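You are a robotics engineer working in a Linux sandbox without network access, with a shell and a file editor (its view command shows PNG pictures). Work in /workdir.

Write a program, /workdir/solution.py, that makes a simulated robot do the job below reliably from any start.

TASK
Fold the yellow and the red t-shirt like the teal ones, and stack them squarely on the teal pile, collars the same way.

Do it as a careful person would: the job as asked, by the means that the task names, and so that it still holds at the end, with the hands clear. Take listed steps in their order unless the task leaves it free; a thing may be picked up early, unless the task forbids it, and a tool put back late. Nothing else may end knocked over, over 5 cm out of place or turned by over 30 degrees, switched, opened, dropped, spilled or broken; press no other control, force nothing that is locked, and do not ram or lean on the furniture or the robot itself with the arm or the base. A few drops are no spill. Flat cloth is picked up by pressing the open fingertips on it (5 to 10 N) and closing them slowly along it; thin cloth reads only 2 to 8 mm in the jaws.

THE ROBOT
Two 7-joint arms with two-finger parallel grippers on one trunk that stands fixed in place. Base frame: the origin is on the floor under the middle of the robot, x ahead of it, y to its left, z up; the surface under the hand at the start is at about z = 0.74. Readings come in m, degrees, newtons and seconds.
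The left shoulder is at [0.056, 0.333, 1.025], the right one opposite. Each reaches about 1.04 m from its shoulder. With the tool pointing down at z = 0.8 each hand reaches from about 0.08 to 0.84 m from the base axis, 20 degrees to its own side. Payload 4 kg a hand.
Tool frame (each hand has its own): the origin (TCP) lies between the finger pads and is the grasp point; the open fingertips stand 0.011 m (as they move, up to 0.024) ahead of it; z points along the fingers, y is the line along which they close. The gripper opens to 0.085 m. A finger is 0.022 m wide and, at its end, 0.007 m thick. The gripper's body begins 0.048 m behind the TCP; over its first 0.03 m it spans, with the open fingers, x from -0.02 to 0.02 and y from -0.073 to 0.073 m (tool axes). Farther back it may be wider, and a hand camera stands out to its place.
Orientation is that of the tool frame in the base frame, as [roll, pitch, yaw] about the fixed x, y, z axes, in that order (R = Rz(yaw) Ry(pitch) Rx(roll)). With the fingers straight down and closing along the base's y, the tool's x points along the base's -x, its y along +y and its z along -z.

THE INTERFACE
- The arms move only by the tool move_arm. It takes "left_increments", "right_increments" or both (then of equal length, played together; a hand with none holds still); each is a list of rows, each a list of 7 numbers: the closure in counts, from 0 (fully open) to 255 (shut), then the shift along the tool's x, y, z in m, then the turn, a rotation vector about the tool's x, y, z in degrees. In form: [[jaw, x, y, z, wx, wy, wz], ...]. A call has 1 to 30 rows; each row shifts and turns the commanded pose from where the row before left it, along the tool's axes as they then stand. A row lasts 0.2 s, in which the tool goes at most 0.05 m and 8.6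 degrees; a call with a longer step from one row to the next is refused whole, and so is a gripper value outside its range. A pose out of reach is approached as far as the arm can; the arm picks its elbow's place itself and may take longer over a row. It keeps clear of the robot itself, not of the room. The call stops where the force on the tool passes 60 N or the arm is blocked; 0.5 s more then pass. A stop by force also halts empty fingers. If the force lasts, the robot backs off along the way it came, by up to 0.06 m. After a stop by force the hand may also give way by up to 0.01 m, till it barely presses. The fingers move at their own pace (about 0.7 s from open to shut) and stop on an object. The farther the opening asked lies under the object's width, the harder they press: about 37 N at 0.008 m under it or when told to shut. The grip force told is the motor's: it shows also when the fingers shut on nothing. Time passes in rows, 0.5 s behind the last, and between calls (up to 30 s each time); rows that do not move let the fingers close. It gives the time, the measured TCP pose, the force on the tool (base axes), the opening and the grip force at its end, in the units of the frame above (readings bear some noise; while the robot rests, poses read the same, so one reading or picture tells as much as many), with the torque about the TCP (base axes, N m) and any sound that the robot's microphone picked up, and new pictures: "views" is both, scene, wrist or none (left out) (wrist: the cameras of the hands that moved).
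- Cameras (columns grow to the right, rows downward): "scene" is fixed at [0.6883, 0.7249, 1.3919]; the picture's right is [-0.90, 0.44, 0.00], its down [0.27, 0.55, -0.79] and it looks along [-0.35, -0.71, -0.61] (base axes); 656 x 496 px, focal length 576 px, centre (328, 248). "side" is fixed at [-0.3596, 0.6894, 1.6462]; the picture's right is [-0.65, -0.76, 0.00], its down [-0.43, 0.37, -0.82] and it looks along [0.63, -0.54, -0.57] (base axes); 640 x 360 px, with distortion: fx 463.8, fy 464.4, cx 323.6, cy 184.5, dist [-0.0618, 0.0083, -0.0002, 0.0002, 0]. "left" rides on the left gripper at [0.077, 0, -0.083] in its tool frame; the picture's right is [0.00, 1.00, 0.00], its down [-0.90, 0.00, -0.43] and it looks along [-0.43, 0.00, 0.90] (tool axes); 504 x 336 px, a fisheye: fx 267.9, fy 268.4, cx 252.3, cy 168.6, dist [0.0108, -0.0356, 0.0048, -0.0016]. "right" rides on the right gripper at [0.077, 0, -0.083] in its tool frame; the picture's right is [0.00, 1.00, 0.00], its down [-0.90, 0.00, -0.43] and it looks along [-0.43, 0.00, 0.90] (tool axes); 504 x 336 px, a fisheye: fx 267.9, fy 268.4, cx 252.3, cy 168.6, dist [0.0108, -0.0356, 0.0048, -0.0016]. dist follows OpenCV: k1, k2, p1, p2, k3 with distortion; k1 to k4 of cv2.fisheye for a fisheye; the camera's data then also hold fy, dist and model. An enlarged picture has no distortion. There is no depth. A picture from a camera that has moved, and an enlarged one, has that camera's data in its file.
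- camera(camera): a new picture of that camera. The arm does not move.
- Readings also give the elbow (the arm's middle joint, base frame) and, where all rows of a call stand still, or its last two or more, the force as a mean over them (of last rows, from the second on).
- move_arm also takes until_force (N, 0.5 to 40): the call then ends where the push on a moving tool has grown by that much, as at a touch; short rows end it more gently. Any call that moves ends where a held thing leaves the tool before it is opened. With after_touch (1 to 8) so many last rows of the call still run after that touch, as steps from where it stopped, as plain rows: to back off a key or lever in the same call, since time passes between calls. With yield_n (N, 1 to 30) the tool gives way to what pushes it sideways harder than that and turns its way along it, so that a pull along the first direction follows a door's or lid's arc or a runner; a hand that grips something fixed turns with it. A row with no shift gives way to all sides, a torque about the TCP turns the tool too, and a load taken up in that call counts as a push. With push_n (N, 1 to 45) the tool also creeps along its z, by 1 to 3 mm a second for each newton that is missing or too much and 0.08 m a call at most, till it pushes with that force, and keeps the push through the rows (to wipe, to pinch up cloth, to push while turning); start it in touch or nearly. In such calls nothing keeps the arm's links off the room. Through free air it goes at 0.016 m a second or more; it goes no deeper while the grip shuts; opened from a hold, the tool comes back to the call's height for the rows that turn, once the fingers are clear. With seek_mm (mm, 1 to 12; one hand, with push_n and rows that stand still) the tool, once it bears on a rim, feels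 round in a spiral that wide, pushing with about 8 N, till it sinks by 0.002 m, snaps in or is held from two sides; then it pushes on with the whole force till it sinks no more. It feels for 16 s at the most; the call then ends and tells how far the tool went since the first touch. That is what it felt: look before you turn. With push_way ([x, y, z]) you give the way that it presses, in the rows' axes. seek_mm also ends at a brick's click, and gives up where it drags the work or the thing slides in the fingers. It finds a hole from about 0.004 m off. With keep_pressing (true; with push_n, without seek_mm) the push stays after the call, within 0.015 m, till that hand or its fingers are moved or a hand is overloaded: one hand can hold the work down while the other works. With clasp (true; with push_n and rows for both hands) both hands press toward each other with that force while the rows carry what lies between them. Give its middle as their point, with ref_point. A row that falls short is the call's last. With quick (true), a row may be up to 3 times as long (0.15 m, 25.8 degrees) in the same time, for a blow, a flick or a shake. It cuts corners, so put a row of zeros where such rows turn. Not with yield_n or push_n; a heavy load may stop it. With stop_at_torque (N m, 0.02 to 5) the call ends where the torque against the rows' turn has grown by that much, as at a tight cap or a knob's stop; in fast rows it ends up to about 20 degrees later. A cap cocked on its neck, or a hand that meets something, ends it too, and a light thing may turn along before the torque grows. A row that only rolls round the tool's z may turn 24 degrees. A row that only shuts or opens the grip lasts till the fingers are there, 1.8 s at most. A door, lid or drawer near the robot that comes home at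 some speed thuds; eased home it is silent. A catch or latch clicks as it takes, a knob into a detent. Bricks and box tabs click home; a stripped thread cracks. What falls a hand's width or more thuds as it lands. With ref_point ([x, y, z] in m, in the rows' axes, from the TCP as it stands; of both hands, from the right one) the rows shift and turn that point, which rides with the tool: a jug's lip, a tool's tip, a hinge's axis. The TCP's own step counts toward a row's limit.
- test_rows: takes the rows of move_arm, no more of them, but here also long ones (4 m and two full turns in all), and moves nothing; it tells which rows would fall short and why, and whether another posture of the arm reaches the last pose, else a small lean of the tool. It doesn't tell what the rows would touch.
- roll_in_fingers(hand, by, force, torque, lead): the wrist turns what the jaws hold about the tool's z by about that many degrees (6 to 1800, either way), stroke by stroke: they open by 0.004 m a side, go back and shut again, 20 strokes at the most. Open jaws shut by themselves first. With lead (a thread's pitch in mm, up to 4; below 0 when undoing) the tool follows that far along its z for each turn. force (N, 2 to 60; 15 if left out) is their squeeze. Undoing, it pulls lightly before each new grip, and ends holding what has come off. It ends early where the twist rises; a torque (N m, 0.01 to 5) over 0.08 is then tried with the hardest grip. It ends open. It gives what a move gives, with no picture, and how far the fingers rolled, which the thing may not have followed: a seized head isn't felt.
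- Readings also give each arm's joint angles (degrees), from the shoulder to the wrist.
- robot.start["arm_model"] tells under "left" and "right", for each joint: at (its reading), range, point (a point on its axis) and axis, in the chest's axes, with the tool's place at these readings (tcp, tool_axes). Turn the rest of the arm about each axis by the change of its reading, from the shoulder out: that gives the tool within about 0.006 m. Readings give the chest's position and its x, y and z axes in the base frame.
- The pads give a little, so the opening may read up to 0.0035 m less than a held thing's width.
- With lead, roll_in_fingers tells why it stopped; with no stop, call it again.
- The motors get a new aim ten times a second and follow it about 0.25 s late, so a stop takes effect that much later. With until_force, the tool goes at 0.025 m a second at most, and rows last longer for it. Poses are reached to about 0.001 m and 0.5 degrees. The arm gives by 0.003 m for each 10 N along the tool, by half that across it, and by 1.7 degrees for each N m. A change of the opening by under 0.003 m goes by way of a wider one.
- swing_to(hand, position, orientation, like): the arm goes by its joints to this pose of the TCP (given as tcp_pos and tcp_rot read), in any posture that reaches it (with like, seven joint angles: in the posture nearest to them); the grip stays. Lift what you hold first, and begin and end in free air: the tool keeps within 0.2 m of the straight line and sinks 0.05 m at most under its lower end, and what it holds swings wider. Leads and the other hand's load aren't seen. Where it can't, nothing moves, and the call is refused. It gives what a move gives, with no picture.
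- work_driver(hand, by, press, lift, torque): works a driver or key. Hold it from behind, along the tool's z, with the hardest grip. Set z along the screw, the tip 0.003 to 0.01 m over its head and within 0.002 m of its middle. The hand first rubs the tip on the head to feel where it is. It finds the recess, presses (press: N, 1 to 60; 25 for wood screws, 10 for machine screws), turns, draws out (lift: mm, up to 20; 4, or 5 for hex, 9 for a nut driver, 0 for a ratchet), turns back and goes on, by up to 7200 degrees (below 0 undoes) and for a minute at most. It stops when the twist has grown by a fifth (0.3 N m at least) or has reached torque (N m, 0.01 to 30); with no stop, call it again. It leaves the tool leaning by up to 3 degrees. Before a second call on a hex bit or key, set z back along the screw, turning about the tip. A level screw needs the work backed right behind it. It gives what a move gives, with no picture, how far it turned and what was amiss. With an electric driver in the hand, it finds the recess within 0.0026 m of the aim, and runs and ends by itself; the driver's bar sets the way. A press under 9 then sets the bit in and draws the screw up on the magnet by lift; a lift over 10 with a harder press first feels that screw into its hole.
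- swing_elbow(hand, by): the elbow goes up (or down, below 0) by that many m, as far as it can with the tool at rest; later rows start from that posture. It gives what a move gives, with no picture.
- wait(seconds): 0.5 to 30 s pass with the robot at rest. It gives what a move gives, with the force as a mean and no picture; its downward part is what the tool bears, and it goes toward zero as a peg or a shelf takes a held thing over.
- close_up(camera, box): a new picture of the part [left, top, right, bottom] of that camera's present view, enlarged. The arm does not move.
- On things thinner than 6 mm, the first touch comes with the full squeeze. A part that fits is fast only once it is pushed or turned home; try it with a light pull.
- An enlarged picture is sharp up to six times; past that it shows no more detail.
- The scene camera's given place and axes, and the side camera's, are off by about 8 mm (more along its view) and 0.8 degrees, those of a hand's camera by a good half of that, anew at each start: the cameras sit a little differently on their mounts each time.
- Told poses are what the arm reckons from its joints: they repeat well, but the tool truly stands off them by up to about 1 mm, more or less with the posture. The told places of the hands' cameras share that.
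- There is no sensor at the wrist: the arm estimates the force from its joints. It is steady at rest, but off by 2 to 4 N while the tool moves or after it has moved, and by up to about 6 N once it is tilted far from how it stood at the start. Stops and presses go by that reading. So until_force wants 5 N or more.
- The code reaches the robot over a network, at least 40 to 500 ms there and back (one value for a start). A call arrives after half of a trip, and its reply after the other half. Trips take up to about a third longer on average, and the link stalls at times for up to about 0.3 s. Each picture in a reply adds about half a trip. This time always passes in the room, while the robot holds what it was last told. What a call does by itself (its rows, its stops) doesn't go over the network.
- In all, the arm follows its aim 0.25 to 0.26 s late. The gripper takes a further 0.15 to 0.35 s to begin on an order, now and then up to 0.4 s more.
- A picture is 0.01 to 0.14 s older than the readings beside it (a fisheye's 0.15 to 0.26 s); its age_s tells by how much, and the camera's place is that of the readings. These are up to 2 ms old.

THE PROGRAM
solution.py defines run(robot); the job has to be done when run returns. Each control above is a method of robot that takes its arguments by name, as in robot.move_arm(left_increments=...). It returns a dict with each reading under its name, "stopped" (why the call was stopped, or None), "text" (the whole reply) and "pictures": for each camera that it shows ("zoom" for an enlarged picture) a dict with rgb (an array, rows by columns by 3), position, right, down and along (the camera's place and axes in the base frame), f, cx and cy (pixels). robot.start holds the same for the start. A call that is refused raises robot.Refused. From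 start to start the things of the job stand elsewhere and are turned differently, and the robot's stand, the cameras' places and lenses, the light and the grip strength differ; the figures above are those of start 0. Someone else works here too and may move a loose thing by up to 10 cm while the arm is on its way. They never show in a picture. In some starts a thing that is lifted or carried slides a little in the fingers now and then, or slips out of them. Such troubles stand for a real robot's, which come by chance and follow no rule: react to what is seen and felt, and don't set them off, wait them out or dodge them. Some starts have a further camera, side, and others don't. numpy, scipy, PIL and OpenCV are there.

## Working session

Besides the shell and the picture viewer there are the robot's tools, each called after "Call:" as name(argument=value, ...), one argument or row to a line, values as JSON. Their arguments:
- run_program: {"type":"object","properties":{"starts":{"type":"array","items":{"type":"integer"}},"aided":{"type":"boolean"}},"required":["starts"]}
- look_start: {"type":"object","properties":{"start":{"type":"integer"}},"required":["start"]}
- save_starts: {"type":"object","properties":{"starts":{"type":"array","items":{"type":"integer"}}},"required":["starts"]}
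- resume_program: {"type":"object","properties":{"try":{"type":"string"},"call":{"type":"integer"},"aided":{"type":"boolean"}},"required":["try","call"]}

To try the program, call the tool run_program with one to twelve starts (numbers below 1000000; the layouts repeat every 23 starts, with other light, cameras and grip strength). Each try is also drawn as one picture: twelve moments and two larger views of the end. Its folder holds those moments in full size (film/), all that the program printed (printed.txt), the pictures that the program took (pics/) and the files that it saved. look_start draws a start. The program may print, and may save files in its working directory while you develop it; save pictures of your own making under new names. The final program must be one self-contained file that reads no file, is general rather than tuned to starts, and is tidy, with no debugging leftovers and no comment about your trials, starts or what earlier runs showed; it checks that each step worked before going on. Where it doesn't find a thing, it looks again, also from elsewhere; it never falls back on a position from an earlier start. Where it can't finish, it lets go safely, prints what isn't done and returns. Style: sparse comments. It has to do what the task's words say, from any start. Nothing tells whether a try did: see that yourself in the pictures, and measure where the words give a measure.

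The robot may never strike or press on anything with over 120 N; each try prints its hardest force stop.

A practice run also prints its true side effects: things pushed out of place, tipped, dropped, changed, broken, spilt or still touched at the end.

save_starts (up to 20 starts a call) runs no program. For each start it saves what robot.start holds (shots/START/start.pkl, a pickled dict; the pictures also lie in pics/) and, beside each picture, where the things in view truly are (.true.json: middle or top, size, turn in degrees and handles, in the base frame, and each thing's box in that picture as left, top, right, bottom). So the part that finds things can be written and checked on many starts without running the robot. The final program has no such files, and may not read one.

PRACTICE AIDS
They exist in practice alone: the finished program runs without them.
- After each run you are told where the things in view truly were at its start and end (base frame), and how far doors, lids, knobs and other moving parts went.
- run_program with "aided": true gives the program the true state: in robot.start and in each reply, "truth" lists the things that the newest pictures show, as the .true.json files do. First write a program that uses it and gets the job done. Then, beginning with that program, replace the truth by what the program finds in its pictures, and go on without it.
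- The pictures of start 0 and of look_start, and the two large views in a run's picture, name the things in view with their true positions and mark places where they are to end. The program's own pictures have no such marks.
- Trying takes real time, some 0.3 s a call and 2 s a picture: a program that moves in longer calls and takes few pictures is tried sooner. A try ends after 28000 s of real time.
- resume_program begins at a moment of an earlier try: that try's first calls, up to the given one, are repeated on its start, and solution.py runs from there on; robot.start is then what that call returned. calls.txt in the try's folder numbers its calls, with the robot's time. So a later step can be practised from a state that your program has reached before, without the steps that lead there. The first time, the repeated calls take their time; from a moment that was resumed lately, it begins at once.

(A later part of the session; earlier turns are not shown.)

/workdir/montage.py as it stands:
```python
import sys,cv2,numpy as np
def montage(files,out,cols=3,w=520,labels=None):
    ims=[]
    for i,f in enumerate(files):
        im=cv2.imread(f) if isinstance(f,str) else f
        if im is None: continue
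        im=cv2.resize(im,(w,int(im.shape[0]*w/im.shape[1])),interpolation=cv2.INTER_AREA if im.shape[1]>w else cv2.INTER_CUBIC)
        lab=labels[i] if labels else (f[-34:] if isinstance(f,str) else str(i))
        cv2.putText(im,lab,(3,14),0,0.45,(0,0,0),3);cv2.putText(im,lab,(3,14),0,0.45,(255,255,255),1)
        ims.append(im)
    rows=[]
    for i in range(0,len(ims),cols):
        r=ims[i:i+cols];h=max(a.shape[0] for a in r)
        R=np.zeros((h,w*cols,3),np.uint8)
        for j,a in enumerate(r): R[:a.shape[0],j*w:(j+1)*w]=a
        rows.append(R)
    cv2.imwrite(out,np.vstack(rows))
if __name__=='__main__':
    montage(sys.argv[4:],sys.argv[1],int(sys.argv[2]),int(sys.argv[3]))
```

Call:
run_program(
  starts=[0,7,14,21],
  aided=true,
)

```text
start 0: the program ran to its end; ended at 27 s after 7 calls; force stops 0; side effects: tee yellow is still touched; picture: runs/005_start0/film.png
truly, at the start (base frame, m): yellow t-shirt middle [0.498, 0.366, 0.766], its own corners (two of the hem, then the upper outer ends) [[0.517, 0.364, 0.741], [0.469, 0.41, 0.741], [0.437, 0.438, 0.745], [0.583, 0.314, 0.741]], the middle of its top edge [0.466, 0.476, 0.741], 24% lying open; red t-shirt middle [0.628, -0.416, 0.766], its own corners (two of the hem, then the upper outer ends) [[0.647, -0.417, 0.741], [0.597, -0.373, 0.741], [0.564, -0.345, 0.745], [0.714, -0.465, 0.741]], the middle of its top edge [0.591, -0.307, 0.741], 24% lying open
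truly, at the end (base frame, m): yellow t-shirt middle [0.427, 0.055, 0.762], its own corners (two of the hem, then the upper outer ends) [[0.549, -0.064, 0.741], [0.59, 0.067, 0.745], [0.464, 0.143, 0.762], [0.38, -0.093, 0.743]], the middle of its top edge [0.389, 0.144, 0.789], 38% lying open; red t-shirt middle [0.628, -0.416, 0.766], its own corners (two of the hem, then the upper outer ends) [[0.647, -0.417, 0.741], [0.597, -0.373, 0.741], [0.564, -0.345, 0.745], [0.714, -0.465, 0.741]], the middle of its top edge [0.591, -0.307, 0.741], 24% lying open; folded teal t-shirt middle [0.345, -0.381, 0.75], turned -91.0 degrees; folded teal t-shirt middle [0.335, -0.385, 0.771], turned -89.0 degrees
[0] start t=0.0 real=0 l [0.443 0.315 1.076] w0.0851 F[0.0, 0.0, 0.0] r [ 0.455 -0.064  1.09 ] w0.0851 F[0.0, 0.0, 0.0] 
began 13:37:14
[1] move t=5.8 real=12 l [0.438 0.462 0.775] w0.0483 F[-0.3, -0.2, -1.3] r [0.595 0.317 0.775] w0.0553 F[0.6, -0.7, 0.5] 
[2] move t=11.4 real=51 l [0.44  0.462 0.767] w0.0046 F[2.2, 0.1, 7.9] r [0.595 0.323 0.77 ] w0.0049 F[0.0, 0.9, 9.0] 
[3] move t=15.8 real=87 l [0.662 0.16  1.265] w0.0049 F[-0.5, -12.4, -2.2] r [ 0.664 -0.091  1.266] w0.0049 F[2.3, 9.3, 2.9] 
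yellow [[0.631, -0.061, 0.986], [0.676, 0.067, 0.957], [0.682, 0.149, 1.114], [0.65, -0.093, 1.24]] [0.674, 0.144, 1.222] 0.13 1.279 [[0.628, 0.166, 1.121], [0.626, -0.1, 1.262], [0.69, -0.089, 1.246], [0.698, 0.159, 1.257]]
[5] move t=22.6 real=148 l [0.378 0.166 0.839] w0.0056 F[-2.5, -19.2, -2.4] r [ 0.357 -0.096  0.826] w0.0053 F[4.7, 17.4, 3.9]  left hand out of reach, approached as far as the arm can: row 15 (row 15: joint 4 at its end (1 is at the shoulder); short by 0.028 m and 0.0 degrees)
[6] move t=26.0 real=175 l [0.381 0.153 0.84 ] w0.0171 F[0.3, 0.1, -0.9] r [ 0.361 -0.087  0.83 ] w0.0175 F[1.7, -0.9, 0.5]  left hand out of reach, approached as far as the arm can: row 1 (row 1: joint 4 at its end (1 is at the shoulder); short by 0.0 m and 4.0 degrees) right hand out of reach, approached as far as the arm can: row 1 (row 1: the arm can't take that pose from this posture; short by 0.0 m and 4.0 degrees)
yellow [[0.549, -0.064, 0.741], [0.59, 0.067, 0.745], [0.464, 0.143, 0.762], [0.38, -0.093, 0.743]] [0.389, 0.144, 0.789] 0.38 0.851 [[0.356, -0.1, 0.762], [0.566, -0.072, 0.75], [0.58, 0.114, 0.745], [0.369, 0.162, 0.815]]
ended 13:40:13

start 7: the program ran to its end; ended at 29 s after 7 calls; force stops 0; side effects: none; picture: runs/005_start7/film.png
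truly, at the start (base frame, m): yellow t-shirt middle [0.394, 0.291, 0.766], its own corners (two of the hem, then the upper outer ends) [[0.413, 0.287, 0.741], [0.371, 0.339, 0.741], [0.344, 0.372, 0.745], [0.47, 0.228, 0.741]], the middle of its top edge [0.378, 0.405, 0.741], 24% lying open; red t-shirt middle [0.64, -0.368, 0.766], its own corners (two of the hem, then the upper outer ends) [[0.658, -0.362, 0.741], [0.595, -0.34, 0.741], [0.555, -0.327, 0.745], [0.738, -0.381, 0.741]], the middle of its top edge [0.565, -0.281, 0.741], 24% lying open; folded teal t-shirt middle [0.335, -0.385, 0.771], turned -89.0 degrees; folded teal t-shirt middle [0.345, -0.381, 0.75], turned -91.0 degrees
truly, at the end (base frame, m): yellow t-shirt middle [0.441, 0.059, 0.756], its own corners (two of the hem, then the upper outer ends) [[0.57, -0.095, 0.742], [0.621, 0.094, 0.755], [0.454, 0.165, 0.745], [0.369, -0.087, 0.741]], the middle of its top edge [0.39, 0.146, 0.772], 42% lying open; red t-shirt middle [0.64, -0.368, 0.766], its own corners (two of the hem, then the upper outer ends) [[0.658, -0.362, 0.741], [0.595, -0.34, 0.741], [0.555, -0.327, 0.745], [0.738, -0.381, 0.741]], the middle of its top edge [0.565, -0.281, 0.741], 24% lying open; folded teal t-shirt middle [0.345, -0.381, 0.75], turned -91.0 degrees; folded teal t-shirt middle [0.335, -0.385, 0.771], turned -89.0 degrees
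[0] start t=0.0 real=0 l [0.448 0.307 1.042] w0.0853 F[0.0, 0.0, 0.0] r [ 0.529 -0.125  1.008] w0.0853 F[0.0, 0.0, 0.0] 
began 13:37:14
[1] move t=5.3 real=10 l [0.349 0.394 0.775] w0.0490 F[0.2, -2.0, 0.1] r [0.484 0.23  0.776] w0.0551 F[0.9, -1.0, 0.2] 
[2] move t=13.6 real=83 l [0.349 0.394 0.767] w0.0040 F[1.3, 2.5, 6.9] r [0.483 0.234 0.77 ] w0.0068 F[-1.5, 2.4, 7.8] 
[3] move t=17.3 real=113 l [0.659 0.162 1.268] w0.0047 F[-2.5, -9.7, -2.0] r [ 0.659 -0.092  1.268] w0.0072 F[1.8, 9.6, 0.7] 
yellow [[0.647, -0.078, 0.98], [0.691, 0.08, 0.943], [0.67, 0.152, 1.11], [0.646, -0.095, 1.238]] [0.675, 0.145, 1.224] 0.13 1.289 [[0.611, 0.154, 1.117], [0.631, -0.109, 1.246], [0.684, -0.091, 1.256], [0.686, 0.164, 1.264]]
[5] move t=23.5 real=168 l [0.377 0.166 0.842] w0.0058 F[0.1, -12.2, -1.3] r [ 0.359 -0.099  0.821] w0.0065 F[3.6, 13.9, 3.1]  left hand out of reach, approached as far as the arm can: row 15 (row 15: joint 4 at its end (1 is at the shoulder); short by 0.031 m and 0.0 degrees)
[6] move t=29.1 real=203 l [0.358 0.166 0.844] w0.0511 F[1.2, -1.4, -1.2] r [ 0.327 -0.108  0.832] w0.0515 F[1.7, -1.9, 0.9]  left hand out of reach, approached as far as the arm can: row 4 (row 4: joint 4 at its end (1 is at the shoulder); short by 0.025 m and 0.0 degrees)
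yellow [[0.57, -0.095, 0.742], [0.621, 0.094, 0.755], [0.454, 0.165, 0.745], [0.369, -0.087, 0.741]] [0.39, 0.146, 0.772] 0.42 0.819 [[0.362, -0.098, 0.754], [0.576, -0.098, 0.751], [0.609, 0.115, 0.757], [0.364, 0.168, 0.767]]
ended 13:40:39

start 14: the program ran to its end; ended at 28 s after 7 calls; force stops 0; side effects: none; picture: runs/005_start14/film.png
truly, at the start (base frame, m): yellow t-shirt middle [0.452, 0.307, 0.766], its own corners (two of the hem, then the upper outer ends) [[0.471, 0.307, 0.741], [0.42, 0.35, 0.741], [0.387, 0.376, 0.745], [0.539, 0.26, 0.741]], the middle of its top edge [0.413, 0.415, 0.741], 24% lying open; red t-shirt middle [0.643, -0.368, 0.766], its own corners (two of the hem, then the upper outer ends) [[0.661, -0.373, 0.741], [0.621, -0.319, 0.741], [0.595, -0.286, 0.745], [0.717, -0.434, 0.741]], the middle of its top edge [0.63, -0.254, 0.741], 24% lying open; folded teal t-shirt middle [0.335, -0.385, 0.771], turned -89.0 degrees; folded teal t-shirt middle [0.345, -0.381, 0.75], turned -91.0 degrees
truly, at the end (base frame, m): yellow t-shirt middle [0.434, 0.039, 0.756], its own corners (two of the hem, then the upper outer ends) [[0.558, -0.12, 0.742], [0.617, 0.094, 0.758], [0.428, 0.178, 0.761], [0.372, -0.114, 0.741]], the middle of its top edge [0.401, 0.119, 0.773], 44% lying open; red t-shirt middle [0.643, -0.368, 0.766], its own corners (two of the hem, then the upper outer ends) [[0.661, -0.373, 0.741], [0.621, -0.319, 0.741], [0.595, -0.286, 0.745], [0.717, -0.434, 0.741]], the middle of its top edge [0.63, -0.254, 0.741], 24% lying open; folded teal t-shirt middle [0.345, -0.381, 0.75], turned -91.0 degrees; folded teal t-shirt middle [0.335, -0.385, 0.771], turned -89.0 degrees
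[0] start t=0.0 real=0 l [0.473 0.268 1.061] w0.0851 F[0.0, 0.0, 0.0] r [ 0.443 -0.124  1.104] w0.0851 F[0.0, 0.0, 0.0] 
began 13:37:16
[1] move t=5.3 real=11 l [0.386 0.399 0.775] w0.0481 F[0.8, 0.2, 1.0] r [0.552 0.266 0.776] w0.0547 F[-0.9, 1.3, -0.5] 
[2] move t=13.5 real=67 l [0.388 0.399 0.765] w0.0049 F[3.8, 0.3, 7.4] r [0.552 0.269 0.769] w0.0059 F[-2.6, 2.3, 7.6] 
[3] move t=17.7 real=97 l [0.66  0.161 1.266] w0.0043 F[-0.7, -8.4, -1.5] r [ 0.66  -0.091  1.27 ] w0.0049 F[-0.3, 8.8, 2.3] 
yellow [[0.604, -0.09, 0.99], [0.682, 0.129, 0.933], [0.643, 0.158, 1.109], [0.637, -0.094, 1.242]] [0.673, 0.144, 1.222] 0.15 1.287 [[0.599, 0.156, 1.117], [0.604, -0.09, 0.99], [0.682, -0.091, 1.252], [0.71, 0.144, 1.045]]
[5] move t=24.6 real=151 l [0.377 0.163 0.84 ] w0.0052 F[-1.3, -12.4, -0.4] r [ 0.354 -0.098  0.824] w0.0049 F[3.9, 12.7, 4.1]  left hand out of reach, approached as far as the arm can: row 15 (row 15: joint 4 at its end (1 is at the shoulder); short by 0.029 m and 0.0 degrees)
[6] move t=27.6 real=171 l [0.38  0.151 0.84 ] w0.0180 F[1.0, -0.1, 0.9] r [ 0.358 -0.089  0.828] w0.0176 F[-0.1, 0.2, 1.0]  right hand out of reach, approached as far as the arm can: row 1 (row 1: the arm can't take that pose from this posture; short by 0.0 m and 3.0 degrees)
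yellow [[0.558, -0.12, 0.742], [0.617, 0.094, 0.758], [0.428, 0.178, 0.762], [0.372, -0.114, 0.741]] [0.401, 0.119, 0.773] 0.44 0.824 [[0.34, -0.119, 0.748], [0.562, -0.119, 0.751], [0.624, 0.086, 0.76], [0.357, 0.163, 0.758]]
ended 13:40:09

start 21: the program ran to its end; ended at 27 s after 7 calls; force stops 0; side effects: tee yellow is still touched; picture: runs/005_start21/film.png
truly, at the start (base frame, m): yellow t-shirt middle [0.492, 0.322, 0.766], its own corners (two of the hem, then the upper outer ends) [[0.507, 0.31, 0.741], [0.492, 0.375, 0.741], [0.482, 0.416, 0.745], [0.533, 0.232, 0.741]], the middle of its top edge [0.526, 0.432, 0.741], 24% lying open; red t-shirt middle [0.641, -0.371, 0.766], its own corners (two of the hem, then the upper outer ends) [[0.659, -0.364, 0.741], [0.595, -0.344, 0.741], [0.554, -0.332, 0.745], [0.74, -0.38, 0.741]], the middle of its top edge [0.563, -0.286, 0.741], 24% lying open; folded teal t-shirt middle [0.335, -0.385, 0.771], turned -89.0 degrees; folded teal t-shirt middle [0.345, -0.381, 0.75], turned -91.0 degrees
truly, at the end (base frame, m): yellow t-shirt middle [0.451, 0.063, 0.768], its own corners (two of the hem, then the upper outer ends) [[0.58, -0.087, 0.742], [0.618, 0.095, 0.745], [0.474, 0.152, 0.761], [0.368, -0.059, 0.741]], the middle of its top edge [0.406, 0.153, 0.813], 37% lying open; red t-shirt middle [0.641, -0.371, 0.766], its own corners (two of the hem, then the upper outer ends) [[0.659, -0.364, 0.741], [0.595, -0.344, 0.741], [0.554, -0.332, 0.745], [0.74, -0.38, 0.741]], the middle of its top edge [0.563, -0.286, 0.741], 24% lying open; folded teal t-shirt middle [0.345, -0.381, 0.75], turned -91.0 degrees; folded teal t-shirt middle [0.335, -0.385, 0.771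], turned -89.0 degrees
[0] start t=0.0 real=0 l [0.464 0.283 1.06 ] w0.0852 F[0.0, 0.0, 0.0] r [ 0.445 -0.115  1.054] w0.0852 F[0.0, 0.0, 0.0] 
began 13:37:15
[1] move t=5.8 real=11 l [0.495 0.435 0.775] w0.0484 F[0.0, 0.0, -1.1] r [0.547 0.228 0.775] w0.0556 F[-0.6, -1.2, -1.8] 
[2] move t=10.9 real=44 l [0.496 0.435 0.766] w0.0040 F[-1.1, 0.8, 7.0] r [0.549 0.234 0.77 ] w0.0043 F[-2.4, -0.9, 9.0] 
[3] move t=15.0 real=76 l [0.658 0.162 1.265] w0.0043 F[-1.2, -8.5, -3.3] r [ 0.658 -0.09   1.266] w0.0043 F[-1.0, 10.5, -0.1] 
yellow [[0.655, -0.07, 0.976], [0.675, 0.073, 0.95], [0.7, 0.147, 1.11], [0.649, -0.091, 1.237]] [0.681, 0.157, 1.243] 0.1 1.294 [[0.63, -0.105, 1.244], [0.685, -0.091, 1.253], [0.7, 0.147, 1.11], [0.644, 0.161, 1.229]]
[5] move t=22.6 real=131 l [0.38  0.165 0.842] w0.0053 F[-1.8, -15.6, -4.0] r [ 0.355 -0.096  0.825] w0.0043 F[-0.1, 16.1, 2.2]  left hand out of reach, approached as far as the arm can: row 15 (row 15: joint 4 at its end (1 is at the shoulder); short by 0.03 m and 0.0 degrees)
[6] move t=26.0 real=158 l [0.382 0.154 0.843] w0.0173 F[-0.7, 1.1, -0.4] r [ 0.359 -0.087  0.83 ] w0.0173 F[-2.0, -0.3, -0.2]  right hand out of reach, approached as far as the arm can: row 1 (row 1: the arm can't take that pose from this posture; short by 0.0 m and 3.0 degrees)
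yellow [[0.58, -0.087, 0.742], [0.618, 0.095, 0.745], [0.474, 0.152, 0.761], [0.368, -0.059, 0.741]] [0.406, 0.153, 0.813] 0.37 0.867 [[0.353, -0.072, 0.747], [0.586, -0.088, 0.75], [0.616, 0.128, 0.753], [0.366, 0.156, 0.812]]
ended 13:39:56
```

```bash
cd /workdir; grep -H -e began -e ended runs/*/printed.txt
```

```text
runs/005_start0/printed.txt:began 13:37:14
runs/005_start0/printed.txt:ended 13:40:13
runs/005_start14/printed.txt:began 13:37:16
runs/005_start14/printed.txt:ended 13:40:09
runs/005_start21/printed.txt:began 13:37:15
runs/005_start21/printed.txt:ended 13:39:56
runs/005_start7/printed.txt:began 13:37:14
runs/005_start7/printed.txt:ended 13:40:39
```

```bash
cd /workdir; ls runs/005_start14/pics | grep png | tr '\n' ' '; python3 montage.py tmp/m.png 4 480 $(ls runs/005_start14/pics/*.png | grep -v /000_)
```

```text
000_left.png 000_right.png 000_scene.png 000_side.png 001_left.png 001_right.png 003_left.png 003_right.png 005_left.png 005_right.png 005_scene.png 006_side.png 007_left.png 007_right.png 007_scene.png 008_left.png 008_right.png 008_scene.png 009_zoom.png 
```

View /workdir/tmp/m.png

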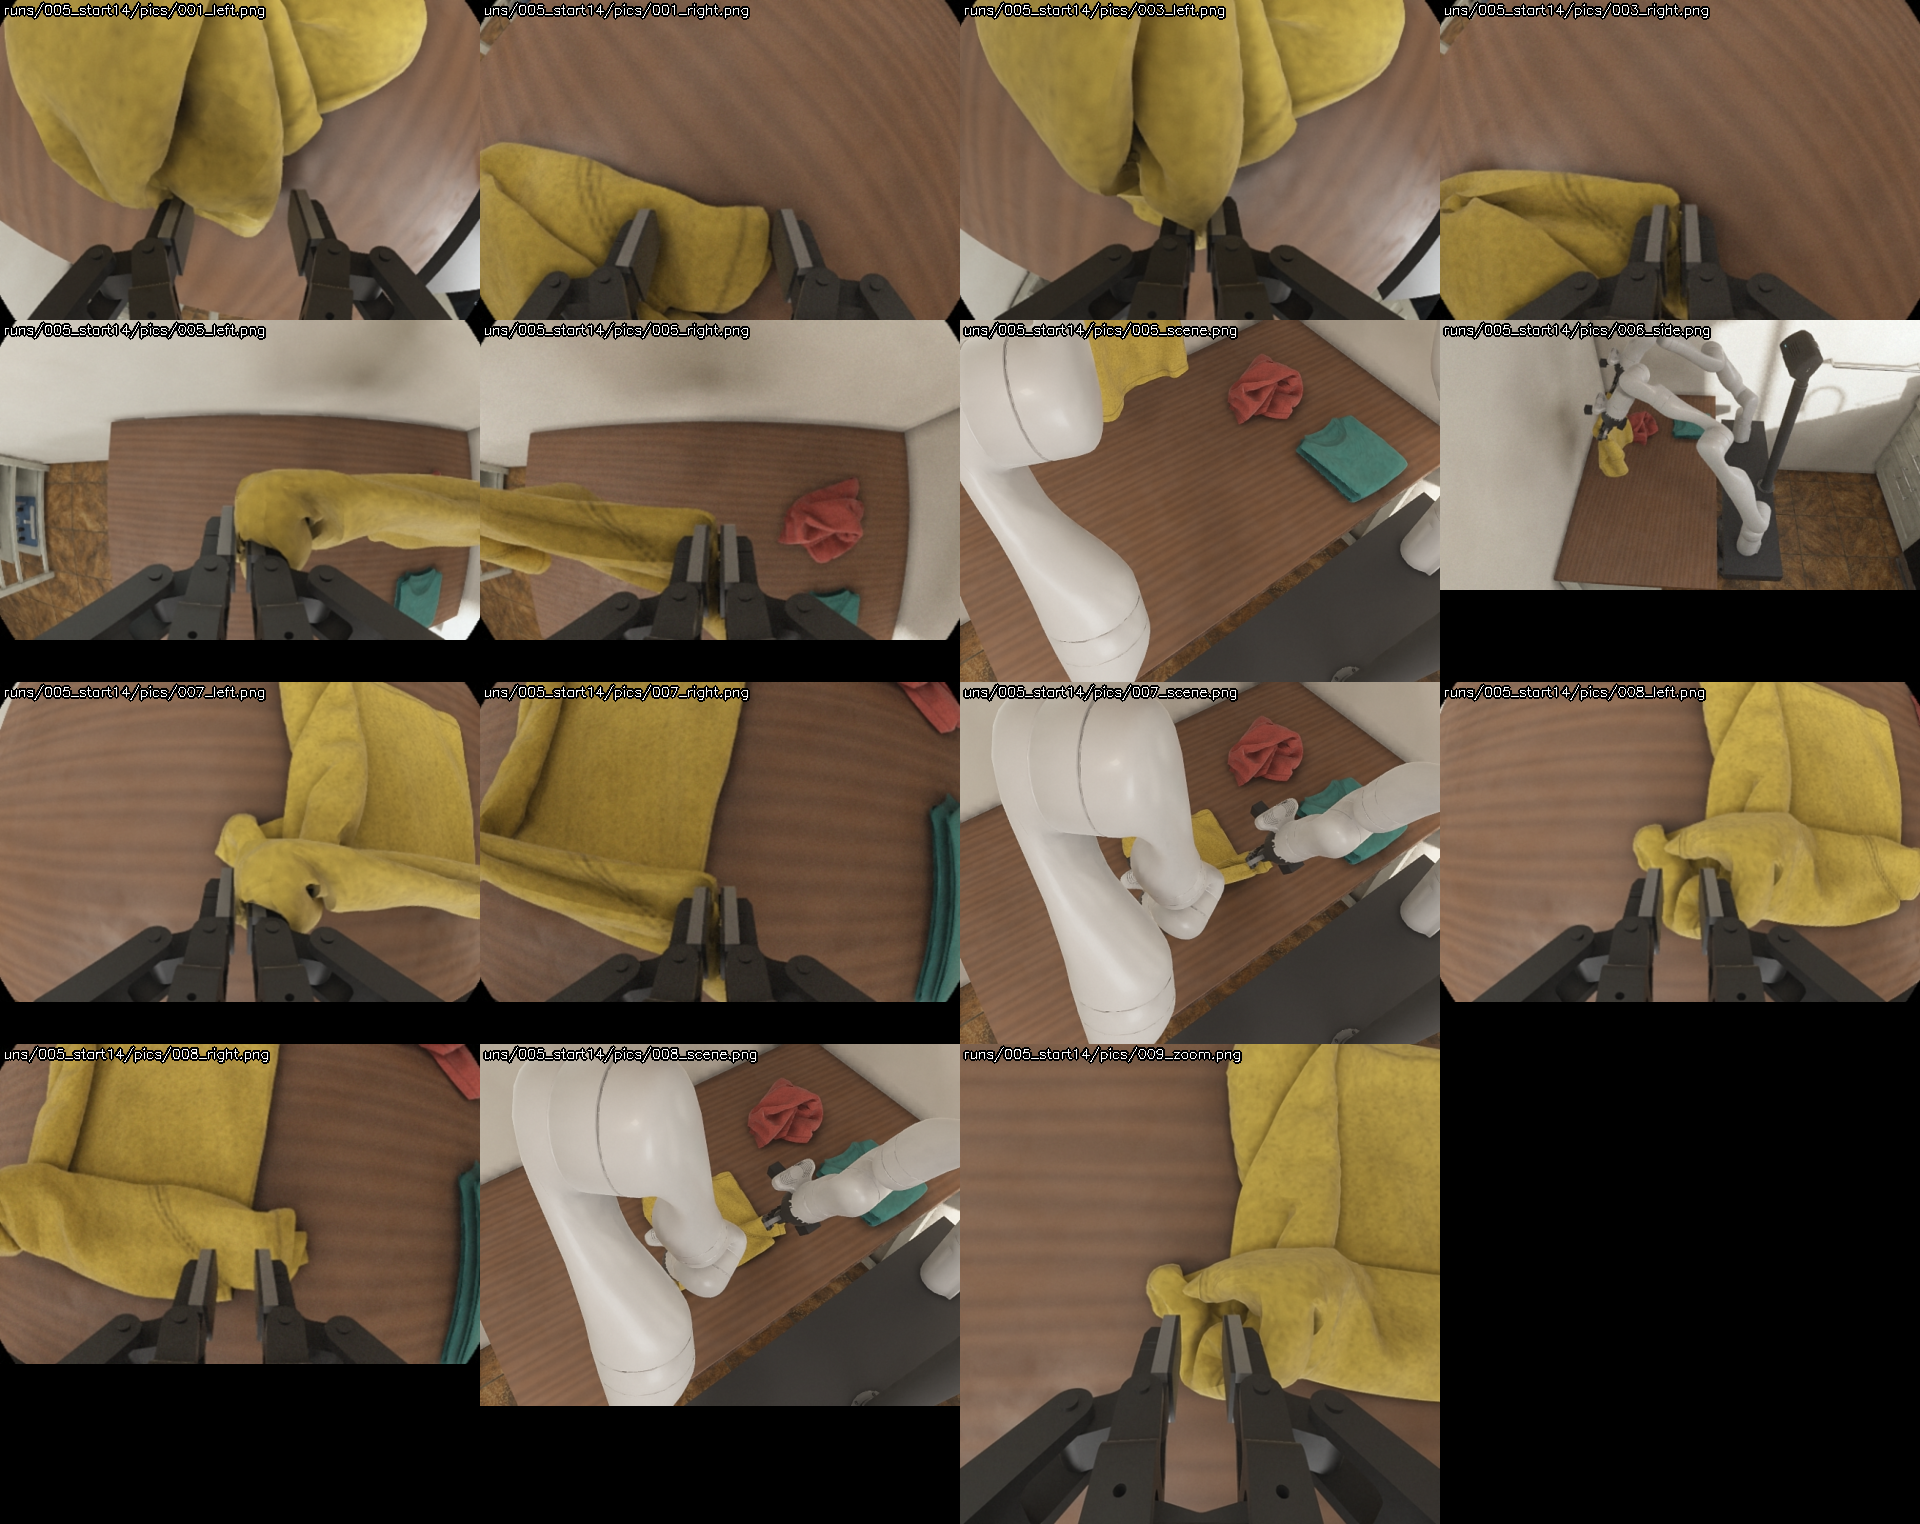

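```bash
cd /workdir
cat > dev/lib1.py <<'E'
import numpy as np, time, pickle, cv2, os
from scipy.spatial.transform import Rotation as Rot
HANDS=('left','right')
DOWN=Rot.from_matrix(np.diag([-1.,1,-1]))
SH={'left':np.array([0.06,0.33,1.025]),'right':np.array([0.06,-0.33,1.025])}
LOG=open('log.txt','w',buffering=1)
def say(*a): print(*a,file=LOG)
def tool_dir(lean):
    a=np.radians(np.hypot(*lean));u=np.array(lean)/(np.hypot(*lean)+1e-9)
    return np.array([*(u*np.sin(a)),-np.cos(a)])
def ori(yaw,lean=(0,0)):
    return Rot.from_rotvec([lean[1],-lean[0],0],degrees=True)*Rot.from_euler('z',yaw,degrees=True)*DOWN
def strain(h,p,lean):
    z=tool_dir(lean);w=p-0.31*z-SH[h];d=np.linalg.norm(w)
    if d>0.715: return 1
    if d<0.275 or np.hypot(w[0],w[1])<0.12: return -1
    u=w/d;up=np.array([0,0,1.])-u*u[2];up/=np.linalg.norm(up)
    a=(0.42**2-0.314**2+d*d)/(2*d);e=u*a+up*np.sqrt(0.42**2-a*a)
    return 1 if np.degrees(np.arccos((w-e)@z/0.314))>108 else 0
def fit_lean(h,p,lean):
    lean=np.array(lean,float);s=strain(h,p,lean)
    if not s: return lean
    r=(p-SH[h])[:2];r/=np.linalg.norm(r)
    for k in np.arange(0.5,90,0.5):
        if not strain(h,p,lean+s*k*r): return lean+s*k*r
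    return lean
def W(p=None,yaw=None,lean=None,jaw=None): return dict(p=p,yaw=yaw,lean=lean,jaw=jaw)
def project(c,P):
    d=P-c['position'];x=d@c['right'];y=d@c['down'];z=d@c['along']
    if c.get('model')=='fisheye':
        r=np.hypot(x,y)+1e-12;t=np.arctan2(r,z);k=c['dist'];td=t*(1+k[0]*t**2+k[1]*t**4+k[2]*t**6+k[3]*t**8);td=np.where(t>1.3,9,td);u=x/r*td;v=y/r*td
    else:
        z=np.maximum(z,1e-3);u=x/z;v=y/z
        if c.get('model'):
            k=c['dist'];r2=np.minimum(u*u+v*v,2);g=1+k[0]*r2+k[1]*r2*r2;u,v=u*g,v*g
    return np.stack([c['cx']+c['f']*u,c['cy']+c.get('fy',c['f'])*v],-1)
def ortho(c,x0,x1,y0,y1,z=0.745,res=0.001):
    X,Y=np.meshgrid(np.arange(x0,x1,res),np.arange(y0,y1,res),indexing='ij')
    uv=project(c,np.stack([X,Y,np.full_like(X,z)],-1)).astype(np.float32)
    return cv2.remap(c['rgb'],uv[...,0],uv[...,1],cv2.INTER_CUBIC)
class Bot:
    def __init__(s,robot):
        s.r=robot;s.st=robot.start;s.truth={};s.n=0;s.log=[]
        s.t0=time.time();s.note(s.st,'start');s.cur={}
        for h in HANDS:
            z=s.rot(h).apply([0,0,1]);a=np.degrees(np.arccos(-z[2]));lean=z[:2]/(np.hypot(*z[:2])+1e-9)*a
            yaw=(ori(0,lean).inv()*s.rot(h)).as_rotvec(degrees=True)[2]*-1
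            yaw=(yaw+20)%360-20 if h=='left' else (yaw-20)%360+20
            jaw=255 if s.st[h+'_grasp_force']>3 else int(np.clip(255*(1-s.st[h+'_gripper_width']/0.085),0,255))
            s.cur[h]=dict(p=s.pos(h),yaw=yaw,lean=lean,jaw=jaw)
    def note(s,st,what):
        for t in st.get('truth') or []: s.truth[t['name'].split()[0]]=t
        s.log.append(st);s.n+=1
        if 'left_tcp_pos' in st:
            s.st=st
            say(f"[{s.n-1}] {what} t={st['time']} real={time.time()-s.t0:.0f}",*[f"{h[0]} {np.round(st[h+'_tcp_pos'],3)} w{st[h+'_gripper_width']:.4f} F{np.round(st[h+'_contact_force']).astype(int)}" for h in HANDS],
              *[l[:150] for l in st['text'].split('\n') if not l.startswith(('left_','right_','time','chest','left joints','right joints','truth'))])
        return st
    def pos(s,h): return np.array(s.st[h+'_tcp_pos'])
    def rot(s,h): return Rot.from_euler('xyz',s.st[h+'_tcp_rot'],degrees=True)
    def go(s,*ways,step=0.048,turn=8.4,**kw):
        hands=[h for h in HANDS if any(h in w for w in ways)]
        rows={h:[] for h in hands};last={h:(s.pos(h),s.rot(h)) for h in hands}
        for h in hands: s.cur[h]['p']=s.pos(h)
        for w in ways:
            tg={h:{k:(s.cur[h][k] if w.get(h,{}).get(k) is None else np.array(w[h][k],float)) for k in s.cur[h]} for h in hands}
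            n=w.get('n',1)
            while True:
                new={};over=0;end={}
                for h in hands:
                    p0,R0=last[h];new[h]=[]
                    for i in range(1,n+1):
                        q={k:s.cur[h][k]+(tg[h][k]-s.cur[h][k])*i/n for k in tg[h]}
                        R=ori(q['yaw'],fit_lean(h,q['p'],q['lean']))
                        d=R0.inv().apply(q['p']-p0);rv=(R0.inv()*R).as_rotvec(degrees=True)
                        over=max(over,np.linalg.norm(d)/w.get('step',step),np.linalg.norm(rv)/w.get('turn',turn),abs(tg[h]['yaw']-s.cur[h]['yaw'])/n/30)
                        new[h].append([int(round(float(q['jaw']))),*d.tolist(),*rv.tolist()]);p0,R0=q['p'],R
                    end[h]=(p0,R0)
                if over<=1 or n>90: break
                n=max(n+1,int(n*min(over,1.5)))
            for h in hands: rows[h]+=new[h];s.cur[h]=tg[h]
            last=end
        N=len(rows[hands[0]]);views=kw.pop('views',None)
        for a in range(0,N,30):
            k=dict(kw)
            if views and a+30>=N:k['views']=views
            st=s.note(s.r.move_arm(**{h+'_increments':rows[h][a:a+30] for h in hands},**k),f'move{min(30,N-a)}')
            if st['stopped'] or 'out of reach' in st['text']: break
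        return st
    def fast(s,*ways,**kw): return s.go(*ways,step=0.12,turn=22,quick=True,**kw)
    def cam(s,c): return s.note(s.r.camera(camera=c),'cam')['pictures'][c]
    def zoom(s,c,box): return s.note(s.r.close_up(camera=c,box=box),'zoom')['pictures']['zoom']
    def save(s): pickle.dump(s.log,open('log.pkl','wb'))
    def tr(s,c):
        t=s.truth[c];say(c,t['own_corners'],t['neck'],t['lies_open'],t['top_z']);return t
    def top(s,h,c,name,half=0.35):
        o='left' if h=='right' else 'right'
        s.fast({h:W([c[0]-0.03,c[1],1.2],180,(25,0),0),o:W([0.42,0.45 if o=='left' else -0.45,1.05],None,(0,0))})
        z=s.zoom(h,[100,16,404,320])
        cv2.imwrite(name+'.png',ortho(z,c[0]-half,c[0]+half,c[1]-half,c[1]+half)[...,::-1]);return z
def run(robot):
    b=Bot(robot)
    try: main(b)
    finally: b.save()
E
cat > dev/e3.py <<'E'
def lay(b,PL,PR,yl,yr,span,name):
    b.fast(dict(left=W([*PL,0.85],yl,(0,-12),110),right=W([*PR,0.85],yr,(0,12),110)),dict(left=W([*PL,0.78],lean=(0,0)),right=W([*PR,0.78],lean=(0,0))))
    b.go(dict(left=W([*PL,0.763]),right=W([*PR,0.763])),views='wrist')
    b.go(dict(left=W([*PL,0.764],jaw=255),right=W([*PR,0.764],jaw=255),n=5),dict(n=1))
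    b.go(dict(left=W([*PL,0.85]),right=W([*PR,0.85])),dict(left=W([0.6,span/2,1.15],180),right=W([0.6,-span/2,1.15],180)))
    b.go(dict(left=W([0.6,span/2+0.08,1.15]),right=W([0.6,-span/2-0.08,1.15])),until_force=5,views='scene');b.cam('side');b.tr('yellow')
    y=(b.pos('left')[1]-b.pos('right')[1])/2-0.003
    P=lambda x,z,**k:dict(left=W([x,y,z],**k),right=W([x,-y,z],**k))
    b.go(P(0.76,1.12),P(0.38,0.80),P(0.35,0.775))
    b.go(dict(P(0.35,0.775,jaw=120),n=2),dict(n=1),P(0.35,0.86))
    b.top('left',(0.55,0),name);b.tr('yellow')
def main(b):
    b.go(dict(left=W([0.42,0.17,0.95],None,(0,0),0),right=W([0.42,-0.15,0.95],None,(0,0),0)))
    b.top('left',(0.55,0),'t0');t=b.tr('yellow')
    oc=np.array(t['own_corners'])[:,:2]
    lay(b,oc[1]+[-0.015,-0.01],oc[0]+[-0.015,0.012],180,180,0.22,'t1')
E
cat dev/lib1.py dev/e3.py > solution.py
```

```text
(no output)
```

Call:
resume_program(
  try="005_start14",
  call=6,
  aided=true,
)

```text
start 14: the program ran to its end; ended at 52 s after 13 calls; force stops 0; side effects: none; picture: runs/006_start14/film.png
truly, at the start (base frame, m): yellow t-shirt middle [0.452, 0.307, 0.766], its own corners (two of the hem, then the upper outer ends) [[0.471, 0.307, 0.741], [0.42, 0.35, 0.741], [0.387, 0.376, 0.745], [0.539, 0.26, 0.741]], the middle of its top edge [0.413, 0.415, 0.741], 24% lying open; red t-shirt middle [0.643, -0.368, 0.766], its own corners (two of the hem, then the upper outer ends) [[0.661, -0.373, 0.741], [0.621, -0.319, 0.741], [0.595, -0.286, 0.745], [0.717, -0.434, 0.741]], the middle of its top edge [0.63, -0.254, 0.741], 24% lying open; folded teal t-shirt middle [0.335, -0.385, 0.771], turned -89.0 degrees; folded teal t-shirt middle [0.345, -0.381, 0.75], turned -91.0 degrees
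truly, at the end (base frame, m): yellow t-shirt middle [0.494, 0.02, 0.745], its own corners (two of the hem, then the upper outer ends) [[0.374, -0.126, 0.761], [0.365, 0.148, 0.747], [0.601, 0.134, 0.755], [0.625, -0.197, 0.748]], the middle of its top edge [0.678, 0.048, 0.742], 79% lying open; red t-shirt middle [0.643, -0.368, 0.766], its own corners (two of the hem, then the upper outer ends) [[0.661, -0.373, 0.741], [0.621, -0.319, 0.741], [0.595, -0.286, 0.745], [0.717, -0.434, 0.741]], the middle of its top edge [0.63, -0.254, 0.741], 24% lying open; folded teal t-shirt middle [0.335, -0.385, 0.771], turned -89.0 degrees; folded teal t-shirt middle [0.345, -0.381, 0.75], turned -91.0 degrees
```

```bash
cd /workdir; d=$(ls -d runs/* | tail -1); echo $d; cat $d/log.txt; python3 montage.py tmp/m.png 4 480 $d/t?.png $(ls $d/pics/*.png | grep -v zoom | tail -4)
```

```text
runs/006_start14
[0] start t=27.6 real=0 l [0.38  0.151 0.84 ] w0.0180 F[1 0 1] r [ 0.358 -0.088  0.828] w0.0176 F[0 0 1] right hand out of reach, approached as far as the arm can: row 1 (row 1: the arm can't take that pose from this posture; short by 0.0 m and 3.0 degree
[1] move4 t=30.8 real=8 l [0.415 0.193 0.949] w0.0851 F[ 0  0 -1] r [ 0.412 -0.17   0.942] w0.0851 F[-1  0  0]
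[2] move3 t=33.0 real=10 l [ 0.52 -0.    1.2 ] w0.0851 F[0 2 1] r [ 0.42  -0.448  1.049] w0.0851 F[-2  0  1]
yellow [[0.558, -0.12, 0.742], [0.617, 0.094, 0.758], [0.428, 0.178, 0.762], [0.372, -0.114, 0.741]] [0.401, 0.119, 0.773] 0.44 0.824
[4] move5 t=34.8 real=14 l [0.605 0.086 0.782] w0.0484 F[ 2 -1  2] r [ 0.543 -0.108  0.781] w0.0488 F[0 1 1]
[5] move1 t=35.5 real=20 l [0.6   0.082 0.764] w0.0488 F[1 0 4] r [ 0.542 -0.108  0.763] w0.0491 F[1 0 4]
[6] move6 t=39.9 real=44 l [0.603 0.085 0.767] w0.0032 F[ 0  3 10] r [ 0.544 -0.107  0.766] w0.0032 F[0 0 5]
[7] move9 t=42.3 real=58 l [0.599 0.108 1.146] w0.0032 F[ 1 -1  1] r [ 0.599 -0.11   1.145] w0.0032 F[0 3 0]
[8] move2 t=43.8 real=66 l [0.6   0.12  1.146] w0.0032 F[ 2 -3  0] r [ 0.599 -0.119  1.148] w0.0032 F[-1  3  1] stopped in row 1 (left hand): the force on the tool changed by as much as was asked; the commanded pose now lies on the row's line, as far along as th
yellow [[0.614, -0.12, 1.124], [0.617, 0.117, 1.128], [0.616, 0.127, 0.85], [0.589, -0.158, 0.817]] [0.577, 0.049, 0.757] 0.18 1.163
[10] move17 t=48.1 real=90 l [0.349 0.12  0.776] w0.0032 F[ 4 -2  1] r [ 0.349 -0.118  0.775] w0.0032 F[0 4 2]
[11] move5 t=50.4 real=101 l [0.35  0.117 0.859] w0.0452 F[ 2  0 -1] r [ 0.351 -0.116  0.859] w0.0448 F[0 0 0]
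[12] move4 t=52.2 real=103 l [0.522 0.    1.198] w0.0851 F[1 2 1] r [ 0.42  -0.451  1.05 ] w0.0448 F[0 1 1]
yellow [[0.374, -0.126, 0.761], [0.365, 0.148, 0.747], [0.601, 0.134, 0.755], [0.625, -0.197, 0.748]] [0.678, 0.048, 0.742] 0.79 0.768
```

View /workdir/tmp/m.png

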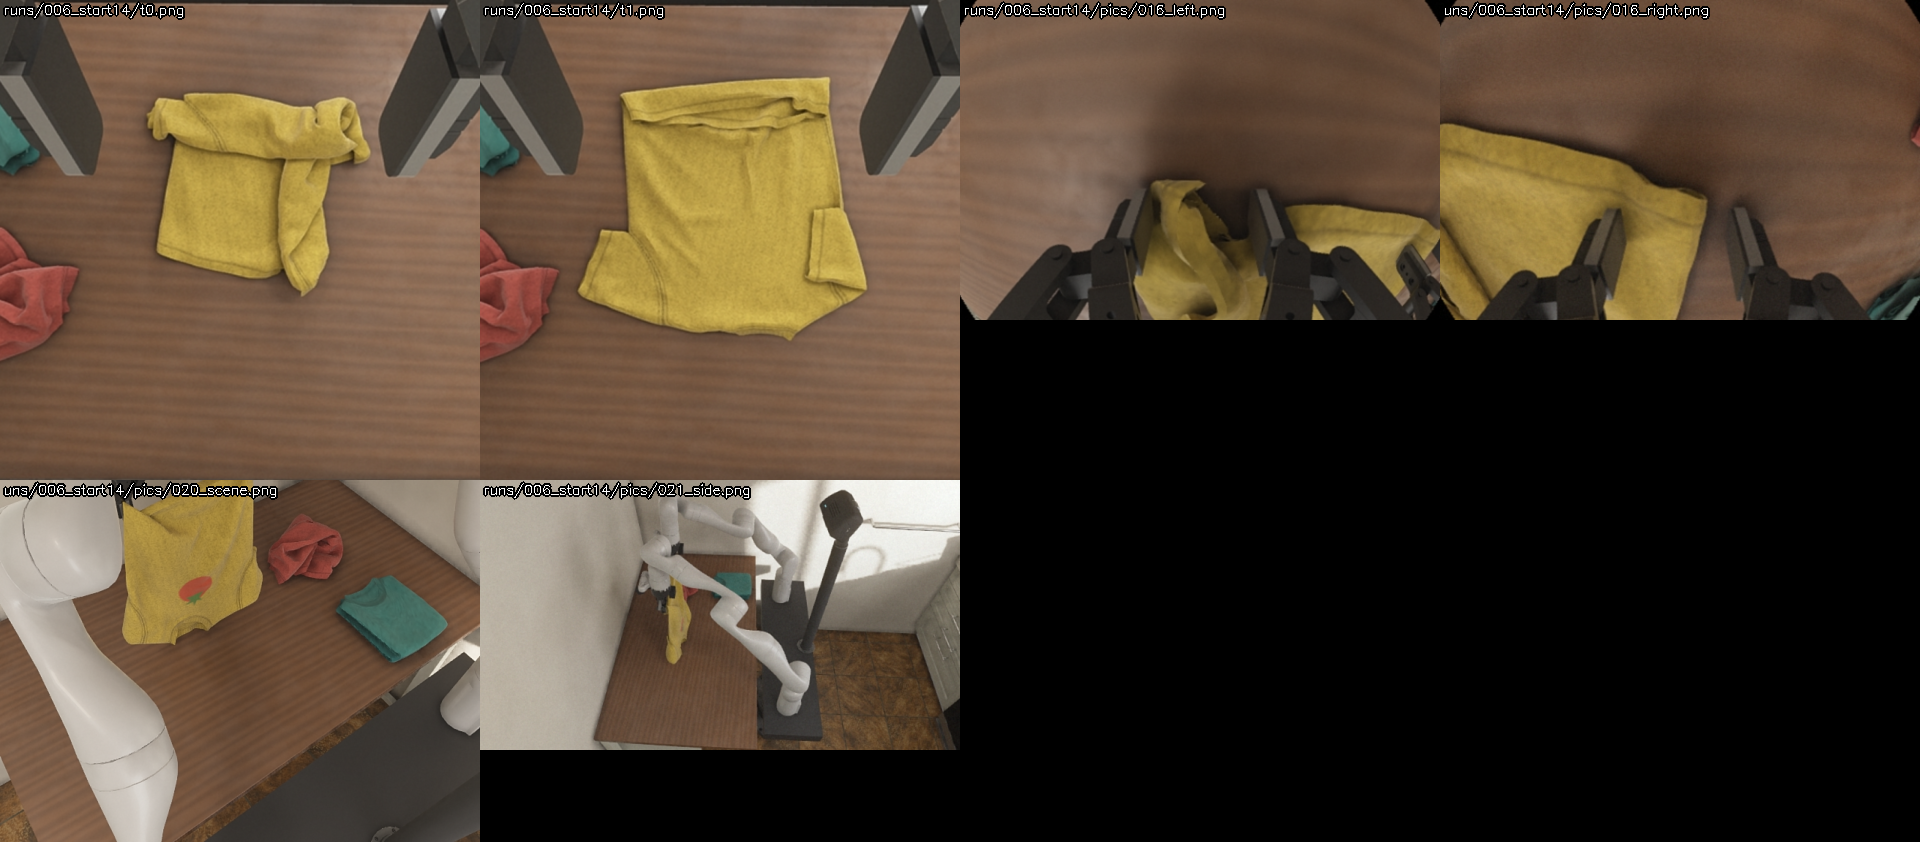

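```bash
cd /workdir; tail -3 runs/006_start14/calls.txt; cat > grid.py <<'E'
import cv2,sys,numpy as np
from montage import montage
def grid(f,x0=0.2,y0=-0.35):
    im=cv2.imread(f)
    for v in np.arange(-1,1.2,0.05):
        r=int(round((v-x0)*1000));c=int(round((v-y0)*1000))
        if abs(v*10-round(v*10))<.01:
            cv2.putText(im,f'{v:.1f}',(2,r+5),0,.5,(255,255,255),1);cv2.putText(im,f'{v:.1f}',(c-15,im.shape[0]-4),0,.5,(255,255,255),1)
        for w in np.arange(-1,1.2,0.05): cv2.circle(im,(int(round((w-y0)*1000)),r),2,(255,200,0),-1)
    return im
if __name__=='__main__':
    fs=sys.argv[3:]
    montage([grid(f) if '/pics/' not in f else f for f in fs],'tmp/m.png',int(sys.argv[1]),int(sys.argv[2]),[f[5:] for f in fs])
E
cat > dev/e4.py <<'E'
def main(b):
    PL=[0.635,0.15];PR=[0.65,-0.10]
    b.fast(dict(left=W([*PL,0.85],180,(0,-12),130),right=W([*PR,0.85],180,(0,12),130)),dict(left=W([*PL,0.78],lean=(0,0)),right=W([*PR,0.78],lean=(0,0))))
    b.go(dict(left=W([*PL,0.7635]),right=W([*PR,0.7635])),dict(n=1),dict(left=W(jaw=255),right=W(jaw=255)),dict(left=W([*PL,0.85]),right=W([*PR,0.85])),dict(left=W([0.4,0.11,1.18],180),right=W([0.4,-0.11,1.18],180)))
    b.go(dict(left=W([0.4,0.2,1.18]),right=W([0.4,-0.2,1.18])),until_force=5,views='scene');b.tr('yellow')
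    y=(b.pos('left')[1]-b.pos('right')[1])/2-0.003
    P=lambda x,z,**k:dict(left=W([x,y,z],**k),right=W([x,-y,z],**k))
    b.go(P(0.3,1.15),P(0.66,0.80),P(0.70,0.77),dict(n=1),P(0.70,0.77,jaw=120),P(0.70,0.86))
    b.top('left',(0.55,0),'t0');b.tr('yellow')
E
cat dev/lib1.py dev/e4.py > solution.py
```

```text
17 50.4 s move_arm
18 52.2 s move_arm
19 52.2 s close_up
```

Call:
resume_program(
  try="006_start14",
  call=18,
  aided=true,
)

```text
start 14: the program ran to its end; ended at 72 s after 6 calls; force stops 0; side effects: none; picture: runs/007_start14/film.png
truly, at the start (base frame, m): yellow t-shirt middle [0.452, 0.307, 0.766], its own corners (two of the hem, then the upper outer ends) [[0.471, 0.307, 0.741], [0.42, 0.35, 0.741], [0.387, 0.376, 0.745], [0.539, 0.26, 0.741]], the middle of its top edge [0.413, 0.415, 0.741], 24% lying open; red t-shirt middle [0.643, -0.368, 0.766], its own corners (two of the hem, then the upper outer ends) [[0.661, -0.373, 0.741], [0.621, -0.319, 0.741], [0.595, -0.286, 0.745], [0.717, -0.434, 0.741]], the middle of its top edge [0.63, -0.254, 0.741], 24% lying open; folded teal t-shirt middle [0.335, -0.385, 0.771], turned -89.0 degrees; folded teal t-shirt middle [0.345, -0.381, 0.75], turned -91.0 degrees
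truly, at the end (base frame, m): yellow t-shirt middle [0.543, 0.011, 0.745], its own corners (two of the hem, then the upper outer ends) [[0.325, -0.142, 0.747], [0.314, 0.15, 0.751], [0.603, 0.211, 0.741], [0.639, -0.116, 0.741]], the middle of its top edge [0.737, 0.018, 0.742], 89% lying open; red t-shirt middle [0.643, -0.368, 0.766], its own corners (two of the hem, then the upper outer ends) [[0.661, -0.373, 0.741], [0.621, -0.319, 0.741], [0.595, -0.286, 0.745], [0.717, -0.434, 0.741]], the middle of its top edge [0.63, -0.254, 0.741], 24% lying open; folded teal t-shirt middle [0.335, -0.385, 0.771], turned -89.0 degrees; folded teal t-shirt middle [0.345, -0.381, 0.75], turned -91.0 degrees
```

```bash
cd /workdir; d=$(ls -d runs/* | tail -1); echo $d; cat $d/log.txt; tail -2 $d/calls.txt; python3 grid.py 2 700 $d/t?.png $(ls $d/pics/*.png | grep -v zoom | tail -1)
```

```text
runs/007_start14
[0] start t=52.2 real=0 l [0.522 0.    1.198] w0.0851 F[1 2 1] r [ 0.42  -0.451  1.05 ] w0.0448 F[0 1 1]
[1] move5 t=54.0 real=3 l [0.638 0.149 0.782] w0.0412 F[ 2 -1  1] r [ 0.65  -0.101  0.78 ] w0.0419 F[0 0 0]
[2] move14 t=62.5 real=50 l [0.399 0.11  1.179] w0.0032 F[2 0 1] r [ 0.398 -0.112  1.18 ] w0.0040 F[-1  1  1]
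[3] move2 t=64.3 real=60 l [0.4   0.126 1.18 ] w0.0032 F[ 2 -4  0] r [ 0.399 -0.129  1.18 ] w0.0040 F[-1  5  1] stopped in row 1 (left hand): the force on the tool changed by as much as was asked; the commanded pose now lies on the row's line, as far along as th
yellow [[0.35, -0.137, 0.802], [0.338, 0.132, 0.79], [0.394, 0.174, 1.035], [0.417, -0.111, 1.081]] [0.43, 0.028, 1.149] 0.18 1.171
[4] move20 t=69.7 real=90 l [0.7   0.129 0.859] w0.0452 F[2 1 1] r [ 0.7   -0.126  0.862] w0.0448 F[0 1 0]
[5] move4 t=72.3 real=93 l [5.200e-01 1.000e-03 1.198e+00] w0.0851 F[1 1 3] r [ 0.421 -0.451  1.048] w0.0448 F[0 1 0]
yellow [[0.325, -0.142, 0.747], [0.314, 0.15, 0.751], [0.603, 0.211, 0.741], [0.639, -0.116, 0.741]] [0.737, 0.018, 0.742] 0.89 0.77
23 72.3 s move_arm
24 72.3 s close_up
```

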